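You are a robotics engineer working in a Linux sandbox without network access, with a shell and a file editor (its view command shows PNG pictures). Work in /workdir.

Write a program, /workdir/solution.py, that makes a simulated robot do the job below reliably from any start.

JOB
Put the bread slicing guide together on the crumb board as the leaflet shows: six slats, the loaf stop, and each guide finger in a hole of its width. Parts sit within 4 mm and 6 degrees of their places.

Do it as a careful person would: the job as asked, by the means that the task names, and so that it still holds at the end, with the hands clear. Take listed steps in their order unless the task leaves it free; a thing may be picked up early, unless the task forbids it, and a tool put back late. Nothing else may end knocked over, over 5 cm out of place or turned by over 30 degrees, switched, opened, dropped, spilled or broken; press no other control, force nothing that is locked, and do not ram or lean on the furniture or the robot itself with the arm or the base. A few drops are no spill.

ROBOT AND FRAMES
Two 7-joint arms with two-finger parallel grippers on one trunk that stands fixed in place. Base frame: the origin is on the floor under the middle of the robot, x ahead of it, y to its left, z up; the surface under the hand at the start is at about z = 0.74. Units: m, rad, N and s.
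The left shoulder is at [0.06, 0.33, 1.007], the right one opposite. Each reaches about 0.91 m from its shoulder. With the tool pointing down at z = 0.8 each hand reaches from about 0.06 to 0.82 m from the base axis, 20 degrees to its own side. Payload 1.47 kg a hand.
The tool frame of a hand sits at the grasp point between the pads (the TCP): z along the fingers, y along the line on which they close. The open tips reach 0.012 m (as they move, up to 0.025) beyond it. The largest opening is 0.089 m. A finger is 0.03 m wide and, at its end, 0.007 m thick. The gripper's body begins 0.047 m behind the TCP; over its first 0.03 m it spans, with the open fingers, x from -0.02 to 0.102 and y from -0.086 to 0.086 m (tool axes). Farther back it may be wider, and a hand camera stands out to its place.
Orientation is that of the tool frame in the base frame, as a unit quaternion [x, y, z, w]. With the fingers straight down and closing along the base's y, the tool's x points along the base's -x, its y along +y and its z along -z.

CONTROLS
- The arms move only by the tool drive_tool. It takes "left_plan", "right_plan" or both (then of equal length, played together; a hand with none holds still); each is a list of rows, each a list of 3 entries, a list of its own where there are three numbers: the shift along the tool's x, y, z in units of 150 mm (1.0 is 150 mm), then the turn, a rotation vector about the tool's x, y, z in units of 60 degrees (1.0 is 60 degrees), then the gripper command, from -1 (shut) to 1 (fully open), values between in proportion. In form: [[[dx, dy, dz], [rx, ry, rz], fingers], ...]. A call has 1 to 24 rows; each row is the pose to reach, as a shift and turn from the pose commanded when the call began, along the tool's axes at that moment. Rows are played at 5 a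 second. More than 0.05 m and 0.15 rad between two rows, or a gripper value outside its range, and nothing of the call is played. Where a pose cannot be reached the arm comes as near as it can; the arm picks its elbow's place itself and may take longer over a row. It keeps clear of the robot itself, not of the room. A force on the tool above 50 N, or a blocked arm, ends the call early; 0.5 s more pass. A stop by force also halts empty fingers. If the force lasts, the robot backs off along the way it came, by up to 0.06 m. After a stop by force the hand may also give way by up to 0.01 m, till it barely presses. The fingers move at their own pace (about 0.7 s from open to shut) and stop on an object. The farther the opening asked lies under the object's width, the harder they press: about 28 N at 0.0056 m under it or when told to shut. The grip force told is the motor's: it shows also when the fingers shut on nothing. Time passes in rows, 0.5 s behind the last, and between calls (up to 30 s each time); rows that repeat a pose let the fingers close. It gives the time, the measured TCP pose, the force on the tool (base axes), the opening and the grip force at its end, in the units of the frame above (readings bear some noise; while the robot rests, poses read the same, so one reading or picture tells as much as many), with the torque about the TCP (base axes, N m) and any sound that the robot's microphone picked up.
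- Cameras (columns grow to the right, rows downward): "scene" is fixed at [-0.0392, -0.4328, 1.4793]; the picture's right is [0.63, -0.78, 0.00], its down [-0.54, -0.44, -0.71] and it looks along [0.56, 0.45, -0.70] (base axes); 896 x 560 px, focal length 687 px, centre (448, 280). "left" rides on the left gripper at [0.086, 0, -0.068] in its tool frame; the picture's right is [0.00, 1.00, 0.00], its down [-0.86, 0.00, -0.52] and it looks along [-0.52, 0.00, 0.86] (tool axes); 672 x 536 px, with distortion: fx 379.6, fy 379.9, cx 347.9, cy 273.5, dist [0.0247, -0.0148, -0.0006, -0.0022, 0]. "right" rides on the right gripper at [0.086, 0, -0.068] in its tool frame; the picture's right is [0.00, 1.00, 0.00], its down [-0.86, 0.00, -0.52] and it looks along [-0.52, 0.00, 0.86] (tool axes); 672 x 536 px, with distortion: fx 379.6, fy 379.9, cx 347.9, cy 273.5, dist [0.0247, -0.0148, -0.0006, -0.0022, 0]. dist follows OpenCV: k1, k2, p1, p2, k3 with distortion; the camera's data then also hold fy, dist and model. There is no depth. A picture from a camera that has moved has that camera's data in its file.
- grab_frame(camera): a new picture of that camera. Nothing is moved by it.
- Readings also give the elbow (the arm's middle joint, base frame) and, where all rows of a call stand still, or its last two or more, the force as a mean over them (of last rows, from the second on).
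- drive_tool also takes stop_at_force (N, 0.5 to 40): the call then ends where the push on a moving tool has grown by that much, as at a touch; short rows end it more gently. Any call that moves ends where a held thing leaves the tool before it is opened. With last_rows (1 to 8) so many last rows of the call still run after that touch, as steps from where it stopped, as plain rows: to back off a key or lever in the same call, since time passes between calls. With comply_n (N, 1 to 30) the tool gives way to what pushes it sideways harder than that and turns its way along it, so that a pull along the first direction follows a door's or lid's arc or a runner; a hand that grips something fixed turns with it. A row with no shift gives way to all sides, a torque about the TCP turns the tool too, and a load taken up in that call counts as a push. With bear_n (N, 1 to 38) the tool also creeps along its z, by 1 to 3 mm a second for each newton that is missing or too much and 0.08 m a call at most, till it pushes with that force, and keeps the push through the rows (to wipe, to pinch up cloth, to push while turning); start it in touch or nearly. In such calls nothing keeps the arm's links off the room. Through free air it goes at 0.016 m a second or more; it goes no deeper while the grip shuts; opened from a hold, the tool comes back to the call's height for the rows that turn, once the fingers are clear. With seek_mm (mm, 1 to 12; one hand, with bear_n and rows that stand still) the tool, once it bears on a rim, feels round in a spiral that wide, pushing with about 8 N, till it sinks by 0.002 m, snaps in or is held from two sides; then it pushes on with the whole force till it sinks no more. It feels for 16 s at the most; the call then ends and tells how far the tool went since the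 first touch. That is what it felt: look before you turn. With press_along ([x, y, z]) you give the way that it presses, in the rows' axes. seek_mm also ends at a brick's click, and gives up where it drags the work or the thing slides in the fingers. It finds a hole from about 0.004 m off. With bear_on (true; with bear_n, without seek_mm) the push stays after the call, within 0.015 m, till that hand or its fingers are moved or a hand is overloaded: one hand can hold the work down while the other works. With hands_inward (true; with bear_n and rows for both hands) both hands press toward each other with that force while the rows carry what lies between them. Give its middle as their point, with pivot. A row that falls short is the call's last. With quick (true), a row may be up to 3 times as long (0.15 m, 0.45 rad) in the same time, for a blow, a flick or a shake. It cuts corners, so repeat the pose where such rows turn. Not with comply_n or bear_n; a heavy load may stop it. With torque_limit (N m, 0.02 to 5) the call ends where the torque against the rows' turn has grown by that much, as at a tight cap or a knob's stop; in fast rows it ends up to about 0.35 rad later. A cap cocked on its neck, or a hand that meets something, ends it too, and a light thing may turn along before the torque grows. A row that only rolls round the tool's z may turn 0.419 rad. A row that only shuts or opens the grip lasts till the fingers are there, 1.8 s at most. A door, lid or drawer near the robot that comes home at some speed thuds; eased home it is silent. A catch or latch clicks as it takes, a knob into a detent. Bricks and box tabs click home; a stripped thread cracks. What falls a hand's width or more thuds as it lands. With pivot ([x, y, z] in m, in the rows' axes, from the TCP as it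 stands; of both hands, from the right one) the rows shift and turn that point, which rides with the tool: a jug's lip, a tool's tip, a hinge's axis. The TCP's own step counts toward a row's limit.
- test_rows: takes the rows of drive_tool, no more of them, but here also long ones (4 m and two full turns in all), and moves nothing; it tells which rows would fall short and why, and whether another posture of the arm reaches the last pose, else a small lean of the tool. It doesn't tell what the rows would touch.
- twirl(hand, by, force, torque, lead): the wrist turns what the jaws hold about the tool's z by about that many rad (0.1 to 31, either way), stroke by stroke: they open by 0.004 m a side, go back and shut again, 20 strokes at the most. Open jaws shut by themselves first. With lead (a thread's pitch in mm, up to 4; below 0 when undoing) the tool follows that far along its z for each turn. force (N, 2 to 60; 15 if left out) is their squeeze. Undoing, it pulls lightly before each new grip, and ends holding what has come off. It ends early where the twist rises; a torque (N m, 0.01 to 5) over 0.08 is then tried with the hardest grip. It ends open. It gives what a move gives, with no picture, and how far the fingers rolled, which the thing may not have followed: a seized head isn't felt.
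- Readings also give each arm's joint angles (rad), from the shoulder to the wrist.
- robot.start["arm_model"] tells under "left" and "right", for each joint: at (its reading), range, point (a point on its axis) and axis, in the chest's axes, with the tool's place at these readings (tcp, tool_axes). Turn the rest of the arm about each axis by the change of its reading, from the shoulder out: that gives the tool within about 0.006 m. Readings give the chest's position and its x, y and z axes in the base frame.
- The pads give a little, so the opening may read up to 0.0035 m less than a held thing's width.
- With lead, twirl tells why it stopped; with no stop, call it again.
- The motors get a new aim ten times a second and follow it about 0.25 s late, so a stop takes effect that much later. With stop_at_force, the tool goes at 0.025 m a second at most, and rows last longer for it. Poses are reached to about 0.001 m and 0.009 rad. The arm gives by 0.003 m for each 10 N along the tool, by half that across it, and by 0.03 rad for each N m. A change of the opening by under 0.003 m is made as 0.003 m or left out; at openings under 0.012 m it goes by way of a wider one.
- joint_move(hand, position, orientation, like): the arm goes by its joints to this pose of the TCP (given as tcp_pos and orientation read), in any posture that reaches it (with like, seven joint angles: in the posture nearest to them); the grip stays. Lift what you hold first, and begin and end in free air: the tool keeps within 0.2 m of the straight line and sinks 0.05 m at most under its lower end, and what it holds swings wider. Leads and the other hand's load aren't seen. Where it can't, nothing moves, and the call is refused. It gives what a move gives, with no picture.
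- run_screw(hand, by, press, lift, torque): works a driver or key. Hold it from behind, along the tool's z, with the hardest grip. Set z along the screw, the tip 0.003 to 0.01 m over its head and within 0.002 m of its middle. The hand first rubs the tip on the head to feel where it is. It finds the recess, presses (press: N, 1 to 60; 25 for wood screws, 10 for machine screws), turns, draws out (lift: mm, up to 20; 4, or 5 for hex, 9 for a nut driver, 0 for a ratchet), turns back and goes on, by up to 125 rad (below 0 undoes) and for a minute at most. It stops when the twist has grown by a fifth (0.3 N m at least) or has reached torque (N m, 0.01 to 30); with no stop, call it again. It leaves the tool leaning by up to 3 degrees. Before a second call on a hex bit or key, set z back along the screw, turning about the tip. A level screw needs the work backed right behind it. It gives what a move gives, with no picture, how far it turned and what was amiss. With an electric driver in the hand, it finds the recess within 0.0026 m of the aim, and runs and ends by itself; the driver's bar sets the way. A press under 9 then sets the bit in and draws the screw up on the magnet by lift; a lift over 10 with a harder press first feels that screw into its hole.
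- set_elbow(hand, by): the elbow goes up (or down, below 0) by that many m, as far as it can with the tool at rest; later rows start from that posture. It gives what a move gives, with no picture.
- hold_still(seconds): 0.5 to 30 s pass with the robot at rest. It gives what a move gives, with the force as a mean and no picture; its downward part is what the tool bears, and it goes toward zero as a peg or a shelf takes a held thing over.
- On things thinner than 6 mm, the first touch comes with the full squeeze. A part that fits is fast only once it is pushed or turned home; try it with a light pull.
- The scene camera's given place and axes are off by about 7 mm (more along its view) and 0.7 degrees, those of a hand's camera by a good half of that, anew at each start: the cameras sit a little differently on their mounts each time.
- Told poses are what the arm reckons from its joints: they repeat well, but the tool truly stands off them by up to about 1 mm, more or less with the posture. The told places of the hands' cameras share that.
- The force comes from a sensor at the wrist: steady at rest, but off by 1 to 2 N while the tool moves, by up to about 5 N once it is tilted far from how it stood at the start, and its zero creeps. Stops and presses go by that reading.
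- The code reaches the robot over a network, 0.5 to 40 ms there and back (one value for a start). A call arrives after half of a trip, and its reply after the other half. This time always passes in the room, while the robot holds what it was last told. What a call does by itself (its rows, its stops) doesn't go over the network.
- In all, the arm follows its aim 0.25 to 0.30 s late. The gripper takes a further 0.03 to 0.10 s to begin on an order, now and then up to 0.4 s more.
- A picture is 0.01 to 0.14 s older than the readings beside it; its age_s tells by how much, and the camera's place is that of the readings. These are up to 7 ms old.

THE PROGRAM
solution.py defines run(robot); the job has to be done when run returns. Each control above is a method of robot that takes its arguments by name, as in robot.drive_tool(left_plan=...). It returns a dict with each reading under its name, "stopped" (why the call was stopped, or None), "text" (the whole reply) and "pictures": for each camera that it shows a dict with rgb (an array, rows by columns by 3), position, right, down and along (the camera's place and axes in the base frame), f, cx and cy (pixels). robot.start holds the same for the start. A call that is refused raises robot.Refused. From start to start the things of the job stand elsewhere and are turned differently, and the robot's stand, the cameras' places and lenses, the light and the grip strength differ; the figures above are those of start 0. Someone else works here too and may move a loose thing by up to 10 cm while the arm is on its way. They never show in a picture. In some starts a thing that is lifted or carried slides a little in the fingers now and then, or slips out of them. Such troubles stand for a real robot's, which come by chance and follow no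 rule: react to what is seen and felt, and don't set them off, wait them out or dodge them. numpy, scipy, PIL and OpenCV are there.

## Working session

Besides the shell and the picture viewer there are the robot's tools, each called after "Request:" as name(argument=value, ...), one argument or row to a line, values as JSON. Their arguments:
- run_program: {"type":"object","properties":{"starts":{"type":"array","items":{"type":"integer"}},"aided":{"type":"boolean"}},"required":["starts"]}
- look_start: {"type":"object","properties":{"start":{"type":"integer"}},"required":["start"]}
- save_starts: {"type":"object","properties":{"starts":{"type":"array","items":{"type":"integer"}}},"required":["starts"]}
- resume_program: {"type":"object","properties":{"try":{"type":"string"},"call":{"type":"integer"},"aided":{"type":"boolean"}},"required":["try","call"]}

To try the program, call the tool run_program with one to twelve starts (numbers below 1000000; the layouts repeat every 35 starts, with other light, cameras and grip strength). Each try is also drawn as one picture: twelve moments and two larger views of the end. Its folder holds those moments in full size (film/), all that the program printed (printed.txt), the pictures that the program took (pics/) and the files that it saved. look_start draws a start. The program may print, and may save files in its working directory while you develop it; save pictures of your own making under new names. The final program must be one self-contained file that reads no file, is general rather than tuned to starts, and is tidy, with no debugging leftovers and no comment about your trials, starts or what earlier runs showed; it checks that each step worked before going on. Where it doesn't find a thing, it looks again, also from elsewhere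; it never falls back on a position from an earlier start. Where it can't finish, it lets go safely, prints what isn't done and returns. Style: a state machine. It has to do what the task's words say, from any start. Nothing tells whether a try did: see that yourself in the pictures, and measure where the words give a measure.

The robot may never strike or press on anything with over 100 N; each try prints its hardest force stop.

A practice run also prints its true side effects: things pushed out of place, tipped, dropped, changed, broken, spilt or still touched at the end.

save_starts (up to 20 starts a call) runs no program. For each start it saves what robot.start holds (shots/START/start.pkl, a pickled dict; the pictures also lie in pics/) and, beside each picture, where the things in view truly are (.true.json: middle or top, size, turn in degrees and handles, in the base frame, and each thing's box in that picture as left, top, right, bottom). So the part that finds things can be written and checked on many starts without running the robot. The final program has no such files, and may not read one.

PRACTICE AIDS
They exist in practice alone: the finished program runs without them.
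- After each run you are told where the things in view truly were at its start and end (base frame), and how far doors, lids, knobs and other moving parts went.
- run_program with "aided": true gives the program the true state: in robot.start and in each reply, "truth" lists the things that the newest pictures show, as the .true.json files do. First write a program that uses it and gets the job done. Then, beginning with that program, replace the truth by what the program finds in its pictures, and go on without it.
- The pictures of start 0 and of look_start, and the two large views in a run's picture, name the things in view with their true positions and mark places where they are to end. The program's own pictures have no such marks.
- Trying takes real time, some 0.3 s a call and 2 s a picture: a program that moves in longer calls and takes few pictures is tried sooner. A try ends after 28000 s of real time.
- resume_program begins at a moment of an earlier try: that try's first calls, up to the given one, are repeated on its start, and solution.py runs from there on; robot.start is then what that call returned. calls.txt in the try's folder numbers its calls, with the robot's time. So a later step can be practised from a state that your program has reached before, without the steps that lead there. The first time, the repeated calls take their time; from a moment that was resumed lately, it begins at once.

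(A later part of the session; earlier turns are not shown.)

```bash
cd /workdir && cat src/p5_plan.py src/p6_hand.py
```

```text
# ---------------------------------------------------------------- planning

TRAVEL_Z = 0.875
HOVER = 0.008
RELEASE_ROOM = 0.008
LEAST_GAP = 0.0012
MAX_TILT = np.radians(62)

Grasps = namedtuple("Grasps", "poses widths patches costs")
Move = namedtuple("Move", "hand part pick opening grasp width seat cost")


@functools.lru_cache(maxsize=None)
def grasps_for(kind, axis, in_row):
    """Ways to hold a part from above while it stands with that axis upright, as tool poses in its own frame.

    With each go the width between the pads, the middle of their patch on the part, and a cost.
    In a row of fingers the jaws have room only across the row.
    """
    stance, half = kind.resting(axis)
    pad = np.array(list(itertools.product(np.arange(-9.5, 10) / 10 * PAD_HALF_WIDTH, [0],
                                          np.arange(-25.5, 0) / 26 * PAD_LENGTH)))
    cell = 2 * PAD_HALF_WIDTH * PAD_LENGTH / len(pad)
    sets = []
    for heading in np.pi / 2 * np.arange(0, 4, 2 if in_row else 1):
        ahead = np.array([np.cos(heading), np.sin(heading), 0])
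        width, span = 2 * np.abs(np.cross(UP, ahead)) @ half, np.abs(ahead) @ half
        if width > MAX_OPENING - RELEASE_ROOM:
            continue
        offsets = np.arange(-12, 13) * max(0.002, span / 8)
        lean, depth, offset = np.array(list(itertools.product(
            np.radians(np.arange(-30, 61, 10)), (0.0085, 0.013, 0.019, 0.026), offsets))).T
        height = 2 * half[2] - depth + PAD_HALF_WIDTH * np.abs(np.sin(lean))
        tips = tool_pose(offset[:, None] * ahead + height[:, None] * UP, heading, lean)
        tips = invert(stance) @ tips
        points = pad @ np.swapaxes(tips[:, :3, :3], 1, 2) + tips[:, None, :3, 3]
        touching = (np.abs(points) < kind.half - 0.0005).all(2)
        area = np.maximum(touching.sum(1), 0.1) * cell
        patches = (points * touching[..., None]).sum(1) * cell / area[:, None]
        poses = tips @ pose(-UP * tip_of(width))
        costs = (0.4 * np.abs(lean) + 0.8 * np.maximum(-lean, 0) + 60e-6 / area
                 + 8 * length((patches @ stance[:3, :3].T)[:, :2]) + 4 * np.abs(offset))
        behind = Boxes(*(field[4:] for field in hand_boxes(width + 0.004)))
        good = (area > 45e-6) & (depth < 2 * half[2] - 0.002) & (kind.boxes.clearance(behind, poses) > 0)
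        sets.append([field[good] for field in (poses, np.full(len(poses), width), patches, costs)])
    return Grasps(*(np.concatenate(field) for field in zip(*sets)))


def grasps_at(seat):
    return grasps_for(seat.kind, seat.axis, seat.step is not None and seat.kind in FINGERS)


def yaw_and_tilt(tool):
    """Splits a tool's turn away from fingers down into a turn about the vertical and a tilt."""
    turn = tool @ invert(FINGERS_DOWN)
    yaw = np.arctan2(turn[1, 0] - turn[0, 1], turn[0, 0] + turn[1, 1])
    return yaw, turn_of(pose(turn=-UP * yaw) @ turn)


def straight(start, goal):
    """Closely spaced poses on the straight way from one pose to another."""
    distance, angle = difference(start, goal)
    shares = np.linspace(0, 1, int(max(distance / 0.008, angle / 0.04)) + 2)[:, None]
    turns = pose(turn=shares * turn_of(invert(start) @ goal))
    return shifted(start @ turns, shares * (goal[:3, 3] - start[:3, 3]))


def drawn_in(hand, tools):
    """The poses, moved level toward the shoulder where the arm is too short for them."""
    for _ in range(4):
        span = hand.posture(tools).wrist - hand.shoulder
        level = span * [1, 1, 0]
        excess = length(level) - np.sqrt(np.maximum((MAX_STRETCH - 0.001) ** 2 - span[..., 2] ** 2, 0))
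        tools = shifted(tools, -np.maximum(excess, 0)[..., None] * unit(level))
    return tools


def free_room(hand, tools, body, obstacles):
    """Least gap from the obstacles to hand and forearm, for each of the tool poses."""
    return np.minimum(obstacles.clearance(body, tools), obstacles.gaps(hand.posture(tools).forearm, FOREARM_HALF))


def route(hand, start, goal, body, obstacles):
    """A clear way in three legs (up, across, down) for a body of boxes on the tool, or None."""
    (first_yaw, first_tilt), (last_yaw, last_tilt) = yaw_and_tilt(start), yaw_and_tilt(goal)
    turn = wrap(last_yaw - first_yaw)
    share = np.linspace(0, 1, 64)[:, None]
    bulge = np.sin(np.pi * share)
    line = start[:3, 3] + share * (goal[:3, 3] - start[:3, 3])
    tilts = first_tilt + share * (last_tilt - first_tilt)
    for height, detour, sweep in itertools.product(TRAVEL_Z + np.array([0, 0.05, -0.04, -0.08]), (0, 0.5, 1),
                                                   (turn, turn - np.copysign(2 * np.pi, turn))):
        places = line + 0.1 * detour * bulge * unit((hand.shoulder - line) * [1, 1, 0])
        across = (pose(places, UP * (first_yaw + share * sweep)) @ pose(turn=tilts * (1 - detour * bulge))
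                  @ FINGERS_DOWN)
        across[:, 2, 3] += np.maximum(height - body.lowest(across), 0)
        legs = [drawn_in(hand, leg) for leg in (straight(start, across[0]), across, straight(across[-1], goal))]
        path = np.concatenate(legs)
        if hand.posture(path).reachable().all():
            aside = np.minimum(*(length((path - end)[:, :2, 3]) + 0.1 * difference(end, path)[1] for end in (start, goal)))
            if (free_room(hand, path, body, obstacles) > np.minimum(0.0005 + 0.4 * aside, 0.012)).all():
                return legs
    return None


def over_seat(seat, tools):
    """From the tool poses at which a part sits in a seat, those at which it hovers over it."""
    return shifted(tools, UP * (seat.depth + HOVER))


def out_of_place(part, tools):
    """From the tool poses at which a part is gripped, those at which it has just been lifted free."""
    return shifted(tools, UP * ((part.seat.depth if part.seat else 0) + HOVER))


def before_grip(part, tool, opening):
    """The pose over a grip at which the fingertips are still clear of the part."""
    top = part.position[2] + np.abs(part.pose[2, :3]) @ part.kind.half
    return shifted(tool, UP * max(top + 0.012 - jaw_boxes(opening).lowest(tool), 0))


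def loaded(kind, grasp, width):
    """Boxes of a hand with a part in it."""
    return Boxes.join([hand_boxes(width), kind.boxes.at(invert(grasp))])


class Planner:
    """Chooses which part goes next, by which hand and which grasp."""

    # Turns (yaw, roll) of the tool against a part's faces. Being light, the part follows the closing jaws.
    SQUARE = np.zeros((1, 2))
    ASKEW = np.radians(list(itertools.product((0, -10, 10, -20, 20, -30, 30, -40, 40, -50, 50), (0, -10, 10))))

    def __init__(self, scene, hands):
        self.scene, self.hands = scene, hands

    def obstacles(self, hand, *left_out):
        others = [PALM.grown(0.04).at(other.home) for other in self.hands if other is not hand]
        return Boxes.join([self.scene.boxes(*left_out), TABLE.boxes] + others)

    def due_seats(self):
        """The open seats of the leaflet's first unfinished step. A row of fingers grows without gaps."""
        open_seats = self.scene.open_seats()
        row = [seat for seat in self.scene.seats if seat.step == open_seats[0].step]
        taken = [index for index, seat in enumerate(row) if seat not in open_seats]
        return [seat for index, seat in enumerate(row) if seat in open_seats and (
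            seat.kind not in FINGERS or not taken or index - 1 in taken or index + 1 in taken)]

    def next_move(self):
        """A move that seats a part, or else one that lays a part where it can be gripped better."""
        pairs = self.ranked_pairs()
        for skews in (self.SQUARE, self.ASKEW):
            for part, seat in pairs:
                move = self.best_move(part, seat, skews)
                if move:
                    return move
        for skews in (self.SQUARE, self.ASKEW):
            for part, seat in pairs:
                move = self.relay(part, seat, skews)
                if move:
                    return move
        raise Setback("no way was found to bring the next part to its seat")

    def ranked_pairs(self):
        """Parts and due seats, first those pairs that leave the arms' reach enough for the other seats."""
        due, ranked = self.due_seats(), []
        for kind in dict.fromkeys(seat.kind for seat in due):
            seats = [seat for seat in self.scene.open_seats() if seat.kind is kind]
            parts = [part for part in self.scene.spare_parts() if part.kind is kind]
            costs = np.array([[self.rough_cost(part, seat) for seat in seats] for part in parts])
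            for (row, part), (column, seat) in itertools.product(enumerate(parts), enumerate(seats)):
                if seat in due:
                    rest = np.delete(np.delete(costs, row, 0), column, 1)
                    total = costs[row, column] + rest[linear_sum_assignment(rest)].sum()
                    regret = total - costs[linear_sum_assignment(costs)].sum()
                    ranked.append((regret + 0.1 * costs[row, column] + part.failures, part, seat))
        return [(part, seat) for _, part, seat in sorted(ranked, key=lambda entry: entry[0])]

    def rough_cost(self, part, seat):
        """The cost of bringing a part to a seat, by reach alone; more if that takes a second grip or hand."""
        costs = [5.0]
        for hand in self.hands:
            if hand.reaches(over_seat(seat, seat.pose @ grasps_at(seat).poses)).any():
                regrip = 2.5 + length(part.position - hand.shoulder) if part.position[1] * hand.side > 0 else 5.0
                costs.append(self.candidates(hand, part, seat, self.SQUARE)[0].min(initial=regrip))
        return min(costs)

    def candidates(self, hand, part, seat, skews):
        """Costs, grasp numbers and tool poses for the grip, of all that the arm reaches at both ends."""
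        grasps = grasps_at(seat)
        places = seat.pose @ grasps.poses
        numbers = np.flatnonzero(hand.reaches(places) & hand.reaches(over_seat(seat, places)))
        sides = part.pose @ part.kind.symmetries[:, None]
        picks = (sides @ grasps.poses[numbers]).reshape(-1, 4, 4)
        patches = (sides @ pose(grasps.patches[numbers]))[..., :3, 3].reshape(-1, 3)
        numbers = np.tile(numbers, len(sides))
        steep = picks[:, 2, 2] < -np.cos(MAX_TILT)
        picks, patches, numbers = picks[steep], patches[steep], numbers[steep]
        found = []
        for yaw, roll in skews[:1] if part.seat else skews:
            turn = pose(turn=UP * yaw) @ pose(turn=roll * unit(np.cross(picks[:, :3, 1], UP)))
            tools = pose(patches) @ turn @ pose(-patches) @ picks
            good = hand.reaches(tools) & hand.reaches(out_of_place(part, tools))
            costs = (grasps.costs[numbers] + 0.3 * np.arccos(-tools[:, 2, 2].clip(-1, 1)) + 2 * abs(yaw) + 3 * abs(roll)
                     + hand.strain(tools) + hand.strain(places[numbers]))
            found.append((costs[good], numbers[good], tools[good]))
        return [np.concatenate(field) for field in zip(*found)]

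    def best_move(self, part, seat, skews):
        moves = [self.move_by(hand, part, seat, skews) for hand in self.hands]
        return min(filter(None, moves), key=lambda move: move.cost, default=None)

    def move_by(self, hand, part, seat, skews):
        """The cheapest clear way for one hand to bring a part to a seat, or None."""
        grasps, others = grasps_at(seat), self.obstacles(hand, part)
        if self.scene.boxes(part, seat.holder).gaps(seat.pose, seat.kind.half) < LEAST_GAP:
            return None
        costs, numbers, picks = self.candidates(hand, part, seat, skews)
        tries = 0
        for batch in np.array_split(np.argsort(costs), len(costs) // 300 + 1):
            moves = []
            for width in np.unique(grasps.widths[numbers[batch]]):
                chosen = batch[grasps.widths[numbers[batch]] == width]
                room = self.room_to_release(hand, seat.pose @ grasps.poses[numbers[chosen]], width, others)
                chosen, room = chosen[room > LEAST_GAP], room[room > LEAST_GAP]
                openings, pick_room = self.room_to_grip(hand, part, picks[chosen], width, others)
                tight = 0.0006 / room + 0.0006 / np.maximum(pick_room, 1e-6)
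                moves += [Move(hand, part, invert(part.pose) @ picks[index], opening, grasps.poses[numbers[index]],
                               width, seat, costs[index] + extra)
                          for index, opening, gap, extra in zip(chosen, openings, pick_room, tight) if gap > LEAST_GAP]
            for move in sorted(moves, key=lambda move: move.cost)[:4]:
                if self.has_route(move, others):
                    return move
                tries += 1
            if tries > 12:
                break
        return None

    @staticmethod
    def room_to_release(hand, tools, width, others):
        return np.minimum(free_room(hand, tools, hand_boxes(width), others),
                          others.clearance(hand_boxes(width + RELEASE_ROOM), tools))

    @staticmethod
    def room_to_grip(hand, part, tools, width, others):
        """For each tool pose the best opening to come down with, and the gap that it leaves."""
        openings = np.minimum(width + np.array([0.020, 0.014, 0.009, 0.030, 0.042, 0.060]), MAX_OPENING)
        everything = Boxes.join([others, part.boxes])
        rooms = np.array([everything.clearance(jaw_boxes(opening), tools) for opening in openings])
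        best = np.minimum(rooms, 0.005).argmax(0)
        return openings[best], np.minimum(rooms.max(0), free_room(hand, tools, hand_boxes(width), others))

    def has_route(self, move, others):
        hand, part, pick = move.hand, move.part, move.part.pose @ move.pick
        return (route(hand, out_of_place(part, pick), over_seat(move.seat, move.seat.pose @ move.grasp),
                      loaded(part.kind, move.grasp, move.width), others)
                and route(hand, hand.home, before_grip(part, pick, move.opening), hand_boxes(move.opening),
                          self.obstacles(hand)))

    def placement(self, hand, part, wanted):
        """A move for a part that is in the hand already: to the wanted seat, another due one or a resting place."""
        others = self.obstacles(hand, part)
        seats = [seat for seat in [wanted] + self.due_seats() if seat and seat.kind is part.kind]
        for seat in itertools.chain(seats, self.resting_places(part)):
            if self.scene.boxes(part, seat.holder).gaps(seat.pose, seat.kind.half) < LEAST_GAP:
                continue
            grasps = part.kind.symmetries @ invert(hand.load.pose)
            tools = seat.pose @ grasps
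            good = ((tools[:, 2, 2] < -np.cos(MAX_TILT + 0.2)) & hand.posture(tools).reachable()
                    & (self.room_to_release(hand, tools, hand.opening, others) > 0.0002))
            for grasp in sorted(grasps[good], key=lambda grasp: difference(hand.pose, seat.pose @ grasp)[1]):
                if route(hand, hand.pose, over_seat(seat, seat.pose @ grasp), hand.body(), others):
                    return Move(hand, part, None, None, grasp, hand.opening, seat, 0.0)
        raise Setback(f"no place was found for the {part.kind.name} in the {hand.name} hand")

    def relay(self, part, seat, skews):
        """The first of two moves that bring a part to a seat by way of a resting place."""
        parts = self.scene.parts
        for rest in self.resting_places(part):
            if not any(len(self.candidates(hand, part, rest, skews)[0]) for hand in self.hands):
                continue
            resting = Thing(part.kind, rest.pose, None if rest.holder is TABLE else rest)
            if self.rough_cost(resting, seat) < 2.5:
                first = self.best_move(part, rest, skews)
                self.scene.parts = [resting if other is part else other for other in parts]
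                second = first and self.best_move(resting, seat, self.SQUARE)
                self.scene.parts = parts
                if second:
                    return first
        return None

    def resting_places(self, part):
        """Empty holes of the racks that take the part, then clear spots of the table, the nearest first."""
        kind, scene = part.kind, self.scene
        holes = [Seat(hole.holder, kind, hole.floor) for hole in scene.empty_holes()
                 if kind in FINGERS and hole.kind.half[0] >= kind.half[0]]
        others = scene.boxes(part)
        spots = [Seat(TABLE, kind, invert(TABLE.pose) @ pose(spot, UP * yaw), axis=axis)
                 for spot in scene.chart.roomy_spots(0.08) for yaw in np.pi * np.arange(4) / 4
                 for axis in ((2, 1) if kind is STOP else (2,))]
        spots = [spot for spot in spots if others.gaps(spot.pose, kind.half) > 0.025]

        def distance(place):
            return length(place.pose[:3, 3] - scene.board.position + [0.1, 0, 0]) + 0.2 * (place.axis != 2)

        return sorted(holes, key=distance) + sorted(spots, key=distance)[:120]


# ---------------------------------------------------------------- moving a hand

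class Hand:
    """One arm with its gripper and camera."""

    def __init__(self, robot, name, side):
        self.robot, self.name, self.side = robot, name, side
        self.shoulder = np.array(robot.start["chest position"]) + [0.06, 0.33 * side, 0]
        self.read(robot.start)
        self.asked_opening = MAX_OPENING
        self.load = None
        self.told_mount = invert(self.pose) @ told_camera(robot.start["pictures"][name])
        self.mount_error = np.eye(4)
        self.table_tint, self.table_light = None, 110.0
        self.home = self.viewpoint(0.50, 0.45 * side)

    def read(self, reply):
        turn = Rotation.from_quat(reply[self.name + "_orientation"]).as_rotvec()
        self.pose = pose(reply[self.name + "_tcp_pos"], turn)
        self.opening = reply[self.name + "_gripper_width"]
        self.joints = np.array(reply[self.name + "_joint angles"])
        self.elbow = np.array(reply[self.name + "_elbow"])
        self.stopped = reply["stopped"]

    def body(self):
        """Boxes of the hand and of what it holds, in the tool frame."""
        return Boxes.join([hand_boxes(self.opening), self.load.boxes if self.load else NO_BOXES])

    def posture(self, tools):
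        return Posture(self.shoulder, tools)

    def reaches(self, tools):
        return self.posture(tools).reachable(slack=1)

    def strain(self, tools):
        """A cost that grows as the arm nears its full stretch."""
        return 4 * np.maximum(self.posture(tools).stretch - 0.6, 0)

    def heading_to(self, x, y):
        return np.arctan2(y - self.shoulder[1], x - self.shoulder[0])

    def viewpoint(self, x, y, heading=None):
        """The tool pose at which the camera looks straight down from high over a spot."""
        tool = tool_pose((0, 0, 0), self.heading_to(x, y) if heading is None else heading, CAMERA_PITCH)
        return shifted(tool, [x, y, 1.16] - (tool @ self.told_mount)[:3, 3])

    def view_of(self, point, height, turn, lean):
        """The tool pose at which the camera looks at a point from a height, turned away from the arm's own heading."""
        tool = tool_pose((0, 0, 0), self.heading_to(*point[:2]) + turn, lean)
        camera = tool @ self.told_mount
        return drawn_in(self, shifted(tool, point + camera[:3, 2] * height / camera[2, 2] - camera[:3, 3]))

    def twisted(self):
        """Whether the joints have wandered from the posture with the elbow up."""
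        return np.abs(self.joints - self.posture(self.pose).joints(self.side)).max() > 0.6

    def look(self, past_load=True):
        """A new picture, in which the jaws count as unseen, and with past_load also what they hold."""
        hidden = [jaw_boxes(self.opening).grown(0.0012)]
        if past_load and self.load:
            hidden.append(self.load.boxes.grown(0.003))
        return Shot(self, self.robot.grab_frame(camera=self.name)["pictures"][self.name], Boxes.join(hidden))

    def drive(self, poses, **options):
        steps = invert(self.pose) @ np.asarray(poses)
        fingers = float(np.clip(2 * self.asked_opening / MAX_OPENING - 1, -1, 1))
        rows = [[(shift / 0.15).tolist(), (turn / np.radians(60)).tolist(), fingers]
                for shift, turn in zip(steps[:, :3, 3], turn_of(steps))]
        self.read(self.robot.drive_tool(**{self.name + "_plan": rows}, **options))

    def follow(self, path, pace=0.04):
        """Goes along a path, by about pace (m) a row, and comes to rest at its end."""
        distances, angles = difference(path[:-1], path[1:])
        clock = np.concatenate([[0], np.cumsum(np.maximum(distances / pace, angles / 0.125) + 1e-6)])
        times = np.linspace(0, clock[-1], int(clock[-1]) + 2)[1:]
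        spots = np.interp(times, clock, np.arange(len(path)))
        before = np.minimum(spots.astype(int), len(path) - 2)
        steps, shares = invert(path[before]) @ path[before + 1], (spots - before)[:, None]
        rows = path[before] @ pose(shares * steps[:, :3, 3], shares * turn_of(steps))
        for part in np.array_split(np.concatenate([rows, rows[-1:]]), len(rows) // 23 + 1):
            self.drive(part)
            distance, angle = difference(self.pose, part[-1])
            if self.stopped or distance > 0.012 or angle > 0.06:
                raise Setback(f"the {self.name} hand did not get there: {self.stopped or 'it fell short'}")

    def travel(self, goal, obstacles):
        """Goes up, across and down to the goal, clear of the obstacles."""
        legs = route(self, self.pose, goal, self.body(), obstacles)
        if not legs:
            raise Setback(f"no clear way was found for the {self.name} hand")
        for leg, pace in zip(legs, (0.025, 0.04, 0.025)):
            distance, angle = difference(leg[0], leg[-1])
            if distance > 0.002 or angle > 0.02:
                self.follow(leg, pace)

    def rise(self):
        """Goes straight up, over all that stands on the table."""
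        lift = TRAVEL_Z - self.body().lowest(self.pose)
        if lift > 0.002:
            self.follow(drawn_in(self, straight(self.pose, shifted(self.pose, UP * lift))), pace=0.025)

    def settle(self, goal, tolerance=0.0004):
        """Takes out what is left between the pose reached and the goal."""
        for _ in range(3):
            distance, angle = difference(self.pose, goal)
            if distance < tolerance and angle < 8 * tolerance:
                return
            self.follow(straight(self.pose, goal), pace=0.02)

    def feel(self, goal, force):
        """Goes straight to the goal, slowly; tells whether something stopped it on the way."""
        count = int(difference(self.pose, goal)[0] / 0.02) + 1
        step = invert(self.pose) @ goal
        shares = np.arange(1, count + 1)[:, None] / count
        self.drive(self.pose @ pose(shares * step[:3, 3], shares * turn_of(step)), stop_at_force=force)
        return bool(self.stopped)

    def set_opening(self, opening):
        if opening != self.asked_opening:
            self.asked_opening = opening
            self.drive([self.pose] * 2)

    def swing_to(self, goal):
        """Goes to a pose in free air by the joints, which brings the elbow back up."""
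        self.read(self.robot.joint_move(hand=self.name, position=goal[:3, 3].tolist(),
                                        orientation=Rotation.from_matrix(goal[:3, :3]).as_quat().tolist(),
                                        like=self.posture(goal).joints(self.side)))
```

```bash
cd /workdir && cat src/p7_job.py src/dev.py
```

```text
# ---------------------------------------------------------------- the job

SURVEY_SPOTS = ((0.50, 0.45), (0.76, 0.42), (0.70, 0.10), (0.48, 0.10))
MAX_SETBACKS = 8
TOUCH, PUSH = 5.0, 7.0
IN_HAND = np.array([0.001, 0.0005, 0.001, 0.005, 0.012, 0.005])
SLID_IN_HAND = np.array([0.006, 0.0005, 0.006, 0.005, 0.1, 0.005])


class Job:
    """The state machine. Each state is a method that does one step, checks it and returns the next state."""

    def __init__(self, robot):
        self.robot = robot
        self.hands = [Hand(robot, "left", 1), Hand(robot, "right", -1)]
        self.scene = Scene()
        self.planner = Planner(self.scene, self.hands)
        self.move, self.shots = None, []
        self.calibrated = False
        self.surveys = self.setbacks = self.jams = 0

    def run(self):
        state = self.start
        while state:
            try:
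                state = state()
            except (Setback, self.robot.Refused) as trouble:
                print(f"{state.__name__}: {trouble}")
                self.setbacks += 1
                state = self.recover if self.setbacks <= MAX_SETBACKS else self.give_up

    # ---- finding things

    def start(self):
        for hand in self.hands:
            hand.swing_to(hand.home)
        return self.survey

    def survey(self):
        """Takes pictures of the whole table, each time from somewhat different places."""
        aside = 0.04 * min(self.surveys, 1) * np.array([np.cos(2.4 * self.surveys), np.sin(2.4 * self.surveys)])
        self.surveys += 1
        self.shots = []
        for hand in self.hands:
            for x, y in SURVEY_SPOTS + aside:
                hand.follow(drawn_in(hand, straight(hand.pose, hand.viewpoint(x, y * hand.side))))
                self.shots.append(hand.look())
            hand.follow(straight(hand.pose, hand.home))
        return self.locate if self.calibrated else self.calibrate

    def calibrate(self):
        """Looks closely at the board from all round, to learn how the cameras sit on the hands."""
        guesses = self.scene.board_guesses(self.shots)
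        middle = guesses[0][:3, 3]
        for hand in self.hands:
            for turn, lean in ((-1.9, 0), (0, 0.35), (1.9, 0)):
                hand.travel(hand.view_of(middle, 0.255, turn, lean), TABLE.boxes)
                self.shots.append(hand.look())
            hand.travel(hand.home, TABLE.boxes)
        fit, errors = max((calibration(self.hands, guess, self.shots) for guess in guesses),
                          key=lambda result: result[0].support)
        if fit.support < 0.8:
            raise Setback("the pictures of the board do not agree")
        for hand, error in zip(self.hands, errors):
            hand.mount_error = error
        for shot in self.shots:
            shot.classify()
        self.calibrated = True
        return self.locate

    def locate(self):
        held = [hand.load.kind for hand in self.hands if hand.load]
        self.scene.find_board(self.shots)
        self.scene.find_the_rest(self.shots, held)
        missing = [kind.name for kind in PARTS if self.scene.missing(kind)]
        if missing:
            raise Setback("not found: " + ", ".join(missing))
        return self.choose

    # ---- bringing a part to its seat

    def choose(self):
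        self.jams = 0
        if self.move and self.move.hand.load:
            self.move = self.planner.placement(self.move.hand, self.move.part, None)
            return self.carry
        if not self.scene.open_seats():
            return self.inspect
        self.move = self.planner.next_move()
        for hand in self.hands:
            if hand is not self.move.hand or hand.twisted():
                self.send_home(hand)
        return self.approach

    def approach(self):
        """Goes over the part, and makes sure on the way down that it still lies there."""
        hand, part = self.move.hand, self.move.part
        over = before_grip(part, part.pose @ self.move.pick, self.move.opening)
        high = drawn_in(hand, shifted(over, UP * max(TRAVEL_Z - hand_boxes(MAX_OPENING).lowest(over), 0)))
        hand.travel(high, self.planner.obstacles(hand))
        hand.set_opening(MAX_OPENING)
        self.confirm(part, hand.look())
        hand.set_opening(self.move.opening)
        hand.follow(drawn_in(hand, straight(hand.pose, before_grip(part, part.pose @ self.move.pick, self.move.opening))),
                    pace=0.025)
        return self.grip

    def confirm(self, part, shot):
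        rack = part.seat.holder if part.seat else None
        if rack:
            self.scene.update(rack, [shot])
        if not (self.scene.update(part, [shot], IN_SEAT if rack else FLAT) and self.scene.shows(part, [shot])):
            raise Setback(f"the {part.kind.name} is not where it was")

    def grip(self):
        hand, part, move = self.move.hand, self.move.part, self.move
        pick = part.pose @ move.pick
        hand.settle(before_grip(part, pick, move.opening))
        if hand.feel(pick, TOUCH):
            part.failures += 1
            raise Setback(f"the hand met something on its way to the {part.kind.name}")
        hand.settle(pick)
        hand.set_opening(0)
        if not -0.004 < hand.opening - move.width < 0.003:
            part.failures += 1
            raise Setback(f"the jaws did not close on the {part.kind.name}")
        hand.load = Thing(part.kind, invert(move.grasp))
        lifted = out_of_place(part, hand.pose)
        self.scene.parts.remove(part)
        if hand.feel(lifted, 12):
            raise Setback(f"the {part.kind.name} did not come free: {hand.stopped}")
        return self.carry

    def carry(self):
        """Brings the part close to its seat, and measures there how it lies in the hand."""
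        hand, seat = self.move.hand, self.move.seat
        for view in self.load_views():
            hand.travel(view, self.planner.obstacles(hand))
            self.check_hold()
            shot = hand.look(past_load=False)
            if self.measure_load(shot):
                self.find_holder(shot)
                self.move = self.planner.placement(hand, self.move.part, seat)
                hand.load.pose = invert(self.move.grasp)
                return self.align if self.move.seat is seat else self.carry
        raise Setback(f"the {hand.load.kind.name} cannot be made out in the hand")

    def load_views(self):
        """Poses near the seat, first those at which the held part stands out best from what lies behind it."""
        hand, kind = self.move.hand, self.move.part.kind
        hover = over_seat(self.move.seat, self.move.seat.pose @ invert(hand.load.pose))
        high = shifted(hover, UP * max(TRAVEL_Z - hand.body().lowest(hover), 0))
        views = drawn_in(hand, high @ pose(np.outer((0, 0.05, -0.05, 0.1, -0.1), (0, 1, 0))))
        boxes = self.scene.boxes()
        alike = Boxes(*(field[boxes.colours == kind.colour] for field in boxes)).grown(0.004)

        def blur(view):
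            outline = carry(view @ hand.load.pose, kind.corners)
            hits = alike.entries((view @ hand.told_mount)[:3, 3], outline)
            return np.isfinite(hits).any(1).mean() + 3 * length(view[:3, 3] - high[:3, 3])

        return sorted(views[hand.posture(views).reachable()], key=blur)

    def check_hold(self):
        if self.move.hand.opening < self.move.width - 0.005:
            raise Setback(f"the {self.move.part.kind.name} has left the hand")

    def measure_load(self, shot):
        load = self.move.hand.load
        for spread, reaches in ((IN_HAND, (4, 3, 2)), (SLID_IN_HAND, (24, 12, 6, 3, 2))):
            fit = measure(load.kind, shot.tool @ load.pose, [shot], self.scene.boxes(), spread, reaches, shot.tool)
            if fit.support > 0.8:
                load.pose = invert(shot.tool) @ fit.pose
                return True
        return False

    def find_holder(self, shot):
        holder, hand = self.move.seat.holder, self.move.hand
        if holder is not TABLE and not self.scene.update(holder, [shot], extra=hand.load.boxes.at(shot.tool)):
            raise Setback(f"the {holder.kind.name} is not where it was")

    def align(self):
        """Holds the part just over its seat, by a picture taken from right there."""
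        hand, seat, grasp = self.move.hand, self.move.seat, self.move.grasp
        hand.travel(over_seat(seat, seat.pose @ grasp), self.planner.obstacles(hand))
        self.find_holder(hand.look())
        hand.settle(over_seat(seat, seat.pose @ grasp))
        self.check_hold()
        return self.insert

    def insert(self):
        """Lowers the part till it bears, and checks that it does so on the floor of its seat."""
        hand, seat = self.move.hand, self.move.seat
        seated = seat.pose @ self.move.grasp
        hand.feel(shifted(seated, -UP * 0.004), PUSH)
        self.check_hold()
        if hand.pose[2, 3] - seated[2, 3] < 0.004:
            return self.release
        hand.follow(straight(hand.pose, over_seat(seat, seated)), pace=0.02)
        self.jams += 1
        if self.jams > 3:
            raise Setback(f"the {seat.kind.name} does not go into its seat")
        return self.carry

    def release(self):
        """Lets go, draws back, and checks in a picture that the part has stayed."""
        hand, part, seat = self.move.hand, self.move.part, self.move.seat
        hand.set_opening(self.move.width + RELEASE_ROOM)
        hand.load = None
        part.pose, part.seat = seat.pose, None if seat.holder is TABLE else seat
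        self.scene.parts.append(part)
        hand.rise()
        if not self.scene.shows(part, [hand.look()]):
            raise Setback(f"the {part.kind.name} has not stayed where it was put")
        if seat.step:
            self.setbacks = 0
        return self.choose

    # ---- ending, and coping with setbacks

    def send_home(self, hand):
        if difference(hand.pose, hand.home)[0] > 0.01:
            hand.travel(hand.home, self.planner.obstacles(hand))
        if not hand.load and hand.twisted():
            hand.swing_to(hand.home)

    def inspect(self):
        for hand in self.hands:
            self.send_home(hand)
        print("The slicing guide is put together.")
        return None

    def recover(self):
        """Gets the hands clear, to look at everything anew."""
        for hand in self.hands:
            if hand.load and hand.opening < self.move.width - 0.005:
                hand.load = None
            if not hand.load and hand.asked_opening == 0:
                hand.set_opening(hand.opening + RELEASE_ROOM)
            hand.rise()
            hand.travel(hand.home, TABLE.boxes)
            if not hand.load:
                hand.set_opening(MAX_OPENING)
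                hand.swing_to(hand.home)
        return self.survey

    def give_up(self):
        print("Not done: " + ", ".join(f"{seat.kind.name} (step {seat.step})" for seat in self.scene.open_seats()))
        return None


def run(robot):
    Job(robot).run()


# ================================================================ development hooks (left out of the final build)
import pickle as _pk, time as _tm, copy as _cp, traceback as _tb
np.set_printoptions(precision=2, suppress=True, linewidth=200)
_D = dict(n=0, log=open('dev.txt', 'w'), truth=None, t=0, pics=[], job=None, state='', pic=None)
def _log(*a):
    print('[%d %.0fs]' % (_D['n'], _D['t']), *a, file=_D['log'], flush=True)
class _Robot:
    def __init__(s, r): s.r, s.start, s.Refused = r, r.start, r.Refused
    def __getattr__(s, name):
        def call(**k):
            _D['n'] += 1
            R = getattr(s.r, name)(**k); _D['t'] = R.get('time', _D['t'])
            if R.get('truth'): _D['truth'] = R['truth']
            if R.get('stopped'): _log('  stopped:', R['stopped'][:150])
            if 'heard' in R.get('text', '') or 'sound' in R.get('text', ''): _log('  text:', [l for l in R['text'].split('\n') if 'heard' in l or 'sound' in l])
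            if name != 'grab_frame': _D['last'] = R
            return R
        return call
def _vec(T): return np.r_[T[:3, 3] * 1e3, np.degrees(turn_of(T))]
def _snap(job):
    sc = job.scene
    return [(t.kind.name, t.pose.copy(), None if t.seat is None else t.seat.step or 0) for t in [sc.board] + sc.fixtures + sc.racks + sc.parts]
_look = Hand.look
def _look2(self, *a, **k):
    s = _look(self, *a, **k); j = _D['job']
    _D['pics'].append(dict(n=_D['n'], hand=self.name, state=_D['state'], opening=self.opening, hidden=tuple(s.hidden), mount_error=self.mount_error, told_mount=self.told_mount,
                           load=self.load and (self.load.kind.name, self.load.pose.copy()), scene=_snap(j), truth=_D['truth'], tint=self.table_tint, light=self.table_light,
                           part=j.move and (j.move.part.kind.name, j.move.part.pose.copy())))
    _pk.dump(_D['pics'], open('pics.pkl', 'wb')); return s
Hand.look = _look2
_measure = measure
def measure(kind, guess, shots, *a, **k):
    f = _measure(kind, guess, shots, *a, **k)
    if _D['state'] not in ('locate', 'calibrate'): _log('  measure', kind.name, _vec(invert(guess) @ f.pose), 'support %.2f of %d' % (f.support, f.count))
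    return f
def _wrap(name):
    f = getattr(Job, name)
    def g(self):
        _D['state'] = name; _D['job'] = self; t = _tm.process_time()
        try: r = f(self)
        except Exception as e:
            _log(name, 'RAISED', repr(e)); raise
        m = self.move; x = ''
        if name == 'choose' and m and r.__name__ != 'inspect':
            T = m.seat.pose @ m.grasp
            x = '%s %s at %s -> step %s %s lean %.0f cost %.2f open %s grasp %s' % (m.hand.name, m.part.kind.name, m.part.position.round(3).tolist(), m.seat.step, m.seat.local[:2, 3] * 1e3, np.degrees(np.arccos(-T[2, 2].clip(-1, 1))), m.cost, m.opening, m.grasp[:3, 3] * 1e3)
            if m.pick is not None: x += ' skew %.0f' % np.degrees(min(difference(m.pick, s @ m.grasp)[1] for s in m.part.kind.symmetries))
        if name == 'grip': x = 'width %.1f' % (m.hand.opening * 1e3) + ' joints off ' + str(m.hand.joints - m.hand.posture(m.hand.pose).joints(m.hand.side))
        if name == 'locate': x = 'board ' + str(_vec(self.scene.board.pose)) + ' parts %d' % len(self.scene.parts)
        _log(name, '(%.1f)' % (_tm.process_time() - t), x); return r
    g.__name__ = name; setattr(Job, name, g)
for _n in 'start survey calibrate locate choose approach grip carry align insert release inspect recover give_up'.split(): _wrap(_n)
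_feel = Hand.feel
def _feel2(self, goal, force):
    r = _feel(self, goal, force); L = _D['last']
    if _D['state'] == 'insert' or r: _log('  feel: off goal', (self.pose - goal)[:3, 3] * 1e3, 'force', np.array(L[self.name + '_force']), 'width %.1f' % (self.opening * 1e3))
    return r
Hand.feel = _feel2
def run(robot):
    try: Job(_Robot(robot)).run()
    except Exception:
        _log(_tb.format_exc()); raise
```

```bash
cd /workdir && ls runs/008_start0 runs/008_start1 | head -60 && head -70 runs/008_start0/dev.txt && cat off.py
```

```text
runs/008_start0:
calls.txt
dev.txt
film
film.png
pics
pics.pkl
printed.txt
solution.py

runs/008_start1:
calls.txt
dev.txt
film
film.png
pics
pics.pkl
printed.txt
solution.py
[2 7s] start (0.0) 
[20 28s] survey (0.4) 
[36 62s] calibrate RAISED Setback('the pictures of the board do not agree')
[38 67s] recover (0.0) 
[56 86s] survey (0.3) 
[72 121s] calibrate (2.7) 
[72 121s] locate (4.9) board [409.04 -19.19 755.18  -0.    -0.    -4.54] parts 19
[73 130s] choose (0.7) left slat at [0.301, -0.212, 0.746] -> step 2 [-88.   0.] lean 0 cost 0.50 open 0.054000000000000006 grasp [ 0.    0.   22.42] skew 0
[75 134s]   measure slat [ 0.48 -0.4  -0.03  0.   -0.    0.23] support 0.95 of 55
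[77 137s] approach (0.1) 
[86 146s] grip (0.0) width 24.0 joints off [-0.36  0.05  0.43 -0.01 -0.37  0.04  0.23]
[90 155s]   measure slat [ 0.14  0.91 -0.19 -0.11 -0.03 -0.06] support 0.81 of 35
[90 155s]   measure crumb board [-0.29  0.38 -0.65  0.06  0.01 -0.03] support 0.97 of 292
[90 155s] carry (0.8) 
[92 157s]   measure crumb board [ 0.08  0.31 -0.61  0.05 -0.01  0.05] support 1.00 of 153
[95 160s] align (0.1) 
[96 161s]   stopped: stopped in row 2 (left hand): the force on the tool changed by as much as was asked; the commanded pose now lies on the row's line, as far along as th
[96 161s]   feel: off goal [0.15 0.22 4.22] force [-0.7  0.   1.8] width 24.0
[96 161s] insert (0.0) 
[99 164s] release (0.0) 
[101 170s] choose (0.5) right slat at [0.467, 0.172, 0.745] -> step 2 [-49.   0.] lean 10 cost 1.04 open 0.054000000000000006 grasp [-0.   -4.33 24.64] skew 0
[103 174s]   measure slat [-0.03 -0.8  -0.02 -0.01  0.    0.09] support 0.88 of 51
[105 177s] approach (0.1) 
[114 185s] grip (0.0) width 24.0 joints off [-2.48 -1.8   2.21 -0.04  0.77  0.15 -0.54]
[117 191s]   measure slat [ 0.01 -0.58  0.46 -0.24 -0.01 -0.05] support 0.97 of 38
[117 191s]   measure crumb board [ 0.88 -1.86 -0.98  0.06  0.02 -0.07] support 0.96 of 282
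[117 191s] carry (0.7) 
[119 193s]   measure crumb board [-0.3   0.72 -0.8  -0.    0.    0.08] support 0.96 of 175
[122 196s] align (0.1) 
[123 197s]   stopped: stopped in row 2 (right hand): the force on the tool changed by as much as was asked; the commanded pose now lies on the row's line, as far along as t
[123 197s]   feel: off goal [ 0.67  0.26 14.53] force [-0.5  0.5 -0.1] width 24.0
[124 198s] insert (0.0) 
[126 200s]   measure slat [ 0.13 -0.02 -0.79  0.44 -0.01 -0.08] support 0.92 of 36
[126 200s]   measure crumb board [ 0.01 -0.32 -1.09  0.03  0.04 -0.02] support 0.96 of 282
[126 200s] carry (0.7) 
[128 202s]   measure crumb board [-0.    0.1  -0.65  0.01  0.01  0.04] support 0.96 of 176
[131 205s] align (0.1) 
[132 206s]   stopped: stopped in row 2 (right hand): the force on the tool changed by as much as was asked; the commanded pose now lies on the row's line, as far along as t
[132 206s]   feel: off goal [0.49 0.18 2.86] force [0.1 0.3 0.8] width 24.0
[132 206s] insert (0.0) 
[135 209s] release (0.0) 
[137 217s] choose (0.4) left slat at [0.419, 0.289, 0.745] -> step 2 [-10.   0.] lean 10 cost 1.15 open 0.054000000000000006 grasp [ -0.   -12.76  24.64] skew 0
[141 224s]   measure slat [-0.8  -0.45 -0.06 -0.    0.   -0.14] support 0.88 of 44
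[143 227s] approach (0.1) 
[152 236s] grip (0.0) width 24.0 joints off [ 0.46  0.01 -0.45 -0.    0.41  0.01 -0.03]
[156 244s]   measure slat [ 0.06 -0.23  0.38 -0.21 -0.01  0.03] support 1.00 of 32
[156 244s]   measure crumb board [-0.54  1.05 -0.48  0.02  0.03  0.04] support 0.95 of 306
[156 244s] carry (0.7) 
[158 246s]   measure crumb board [-0.52  0.19 -0.26  0.06  0.02 -0.04] support 0.99 of 160
[161 249s] align (0.1) 
[162 251s]   stopped: stopped in row 2 (left hand): the force on the tool changed by as much as was asked; the commanded pose now lies on the row's line, as far along as th
[162 251s]   feel: off goal [ 0.09 -0.59  4.36] force [-0.2 -0.1  0.5] width 24.0
[162 251s] insert (0.0) 
[165 254s] release (0.0) 
[166 257s] choose (0.3) right slat at [0.317, 0.205, 0.745] -> step 2 [29.  0.] lean 10 cost 1.04 open 0.054000000000000006 grasp [-0.   -4.33 24.64] skew 0
[170 264s]   measure slat [ 0.35 -1.15 -0.1  -0.01 -0.   -0.04] support 0.86 of 50
[172 267s] approach (0.1) 
[181 276s] grip (0.0) width 24.0 joints off [-2.49 -1.67  2.25 -0.03  0.62  0.11 -0.46]
[184 283s]   measure slat [ 0.05 -0.83 -0.21 -0.23 -0.01 -0.1 ] support 0.98 of 43
[184 283s]   measure crumb board [ 1.08 -1.35 -0.58 -0.   -0.   -0.03] support 1.00 of 295
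[184 283s] carry (0.7) 
[187 286s]   measure crumb board [-0.12  0.04 -0.66  0.01  0.01  0.04] support 0.98 of 179
[190 289s] align (0.1) 
[191 291s]   stopped: stopped in row 2 (right hand): the force on the tool changed by as much as was asked; the commanded pose now lies on the row's line, as far along as t
[191 291s]   feel: off goal [-0.17  0.52  4.03] force [-0.7 -0.1  1.2] width 24.0
[191 291s] insert (0.0) 
[194 294s] release (0.0) 
[196 302s] choose (0.2) right slat at [0.422, -0.263, 0.746] -> step 2 [68.  0.] lean 10 cost 1.02 open 0.05400000000000002 grasp [ 0.    4.33 24.64] skew 0
[200 309s]   measure slat [-0.67 -0.26 -0.04  0.01 -0.   -0.23] support 0.93 of 54
[202 312s] approach (0.1) 
# offline harness (dev only)
import pickle,glob,json,sys,time
for _f in sorted(glob.glob('/workdir/src/p[0-9]*.py')): exec(compile(open(_f).read(),_f,'exec'))
np.set_printoptions(precision=4,suppress=True,linewidth=170)
class FakeRobot:
    class Refused(Exception): pass
    def __init__(s,n): s.start=pickle.load(open(f'/workdir/shots/{n%35}/start.pkl','rb'))
def load_survey(run):
    n=int(run.split('start')[-1]); r=FakeRobot(n)
    hands=[Hand(r,'left',1),Hand(r,'right',-1)]; shots=[]
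    for name,op,P,*rest in pickle.load(open(f'/workdir/runs/{run}/survey.pkl','rb')):
        h=hands[name=='right']; h.opening=op; shots.append(Shot(h,P,jaw_boxes(op).grown(.0012)))
    return n,hands,shots
def truth(n):
    th={}
    for c in ['scene','left','right']:
        for t in json.load(open(f'/workdir/shots/{n%35}/pics/000_{c}.true.json'))['things']: th[(t['name'],tuple(t['centre']))]=t
    return list(th.values())
PAL=np.array([(0,0,0),(200,120,60),(30,40,130),(60,200,240),(255,255,255),(80,80,80)],np.uint8)
def grid(ims,cols,sc=1,name='r'):
    ims=[cv2.resize(i,None,fx=sc,fy=sc,interpolation=cv2.INTER_AREA if sc<1 else cv2.INTER_CUBIC) for i in ims]
    while len(ims)%cols: ims.append(np.zeros_like(ims[0]))
    cv2.imwrite(f'/workdir/pics/{name}.png',np.vstack([np.hstack(ims[i:i+cols]) for i in range(0,len(ims),cols)]))
def bgr(s): return s.image[...,::-1].astype(np.uint8).copy()
SIGNS=np.array(list(itertools.product((-1,1),repeat=3)))
def draw(im,s,kind,place,col=(0,0,255),k=1):
    c=carry(place,SIGNS*kind.half)
    if carry(invert(s.camera),c)[:,2].min()<.01: return
    for i in range(8):
        for j in range(i):
            if abs(SIGNS[i]-SIGNS[j]).sum()==2:
                p=(s.project(np.linspace(c[i],c[j],8))+.5)*k-.5
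                cv2.polylines(im,[(p*8).astype(np.int32)],False,col,1,cv2.LINE_AA,3)
def yaw_of(T): return np.degrees(np.arctan2(T[1,0],T[0,0]))
NONE=Boxes(np.zeros((0,4,4)),np.zeros((0,3)),np.zeros(0,int))
RUNS=['006_start1','006_start3']+[f'007_start{n}' for n in (5,6,11,14,16,19,26,29,33,23)]
def load_cal(run):
    n,hands,shots=load_survey(run); B,E=pickle.load(open('/workdir/cals.pkl','rb'))[run]
    for h,e in zip(hands,E): h.mount_error=e
    return n,hands,shots,B
def show_edges(s,kind,place,blockers=None,reach=2,k=4,W=640,H=480,centre=None):
    im=cv2.resize(bgr(s),None,fx=k,fy=k,interpolation=cv2.INTER_CUBIC)
    pts,pix,nrm,found=s.find_edges(kind,place,NONE if blockers is None else blockers,reach)
    for p,q,n,f in zip(s.project(carry(place,pts)),pix,nrm,found):
        a=tuple(((p+.5)*k).astype(int)); b=tuple(((q+.5)*k).astype(int))
        if f: cv2.line(im,a,b,(0,255,255)); cv2.circle(im,b,2,(0,255,0) if abs(dot(p-q,n))<1.2 else (0,255,255),-1)
        cv2.circle(im,a,1,(0,0,255) if f else (255,0,255),-1 if f else 2)
    u,v=np.clip(s.project(place[:3,3] if centre is None else centre),0,[671,535]); u,v=int(u*k),int(v*k)
    return np.pad(im,((H//2,H//2),(W//2,W//2),(0,0)))[v:v+H,u:u+W]
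KN={'board slat':SLAT,'loaf stop':STOP,'narrow guide finger':NARROW,'medium guide finger':MEDIUM,'wide guide finger':WIDE,'crumb board':BOARD}
def true_scene(n):
    r=FakeRobot(n); hands=[Hand(r,'left',1),Hand(r,'right',-1)]; sc=Scene(); T=truth(n)
    P=lambda t:pose(t['centre'],UP*np.radians(t['yaw']))
    sc.board.pose=[P(t) for t in T if t['name']=='crumb board'][0]
    sc.parts=[Thing(KN[t['name']],P(t)) for t in T if t['name'] in('board slat','loaf stop')]
    L=[t for t in T if 'narrow' in t['name'] and t['centre'][1]>0.05]; R=[t for t in T if 'finger' in t['name'] and t['centre'][1]<0.05]
    a=np.radians(L[0]['yaw']); c=np.mean([t['centre'] for t in L],0)-.06*np.array([np.cos(a),np.sin(a),0]); d=np.mean([t['centre'] for t in R],0)
    for c,a,kinds in((c,a,(WIDE,MEDIUM,MEDIUM,WIDE,NARROW,NARROW)),(d,np.radians(R[0]['yaw']),(NARROW,MEDIUM,WIDE,NARROW,WIDE,MEDIUM))):
        rack=Thing(RACK,pose([c[0],c[1],.754],UP*a)); sc.racks.append(rack)
        for (x,y),k in zip(RACK_HOLES,kinds):
            s=Seat(rack,k,pose((x,y,RACK_FLOOR))); sc.rack_seats.append(s); sc.parts.append(Thing(k,s.pose,s))
    foot=pickle.load(open('/workdir/leaflets.pkl','rb')).get(n)
    if foot is None:
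        front=max(carry(p.pose,p.kind.corners)[:,0].max() for p in sc.parts+sc.racks+[sc.board] if abs(p.position[1])<.27)
        foot=pose((front+.115,0,.743))
    sc.fixtures=[Thing(LEAFLET_FOOT,foot),Thing(LEAFLET,foot@LEAFLET_ON_FOOT)]
    sc.chart=Chart.__new__(Chart); sc.chart.grid=np.stack(np.meshgrid(Chart.XS,Chart.YS,TABLE_Z,indexing='ij'),-1)[:,:,0]
    x0=min(carry(p.pose,p.kind.corners)[:,0].min() for p in sc.parts+[sc.board])-.02; g=sc.chart.grid
    sc.chart.table=((g[...,0]>x0)&(g[...,0]<x0+.72)&(abs(g[...,1])<.6)).astype(np.float32)
    return sc,hands
```

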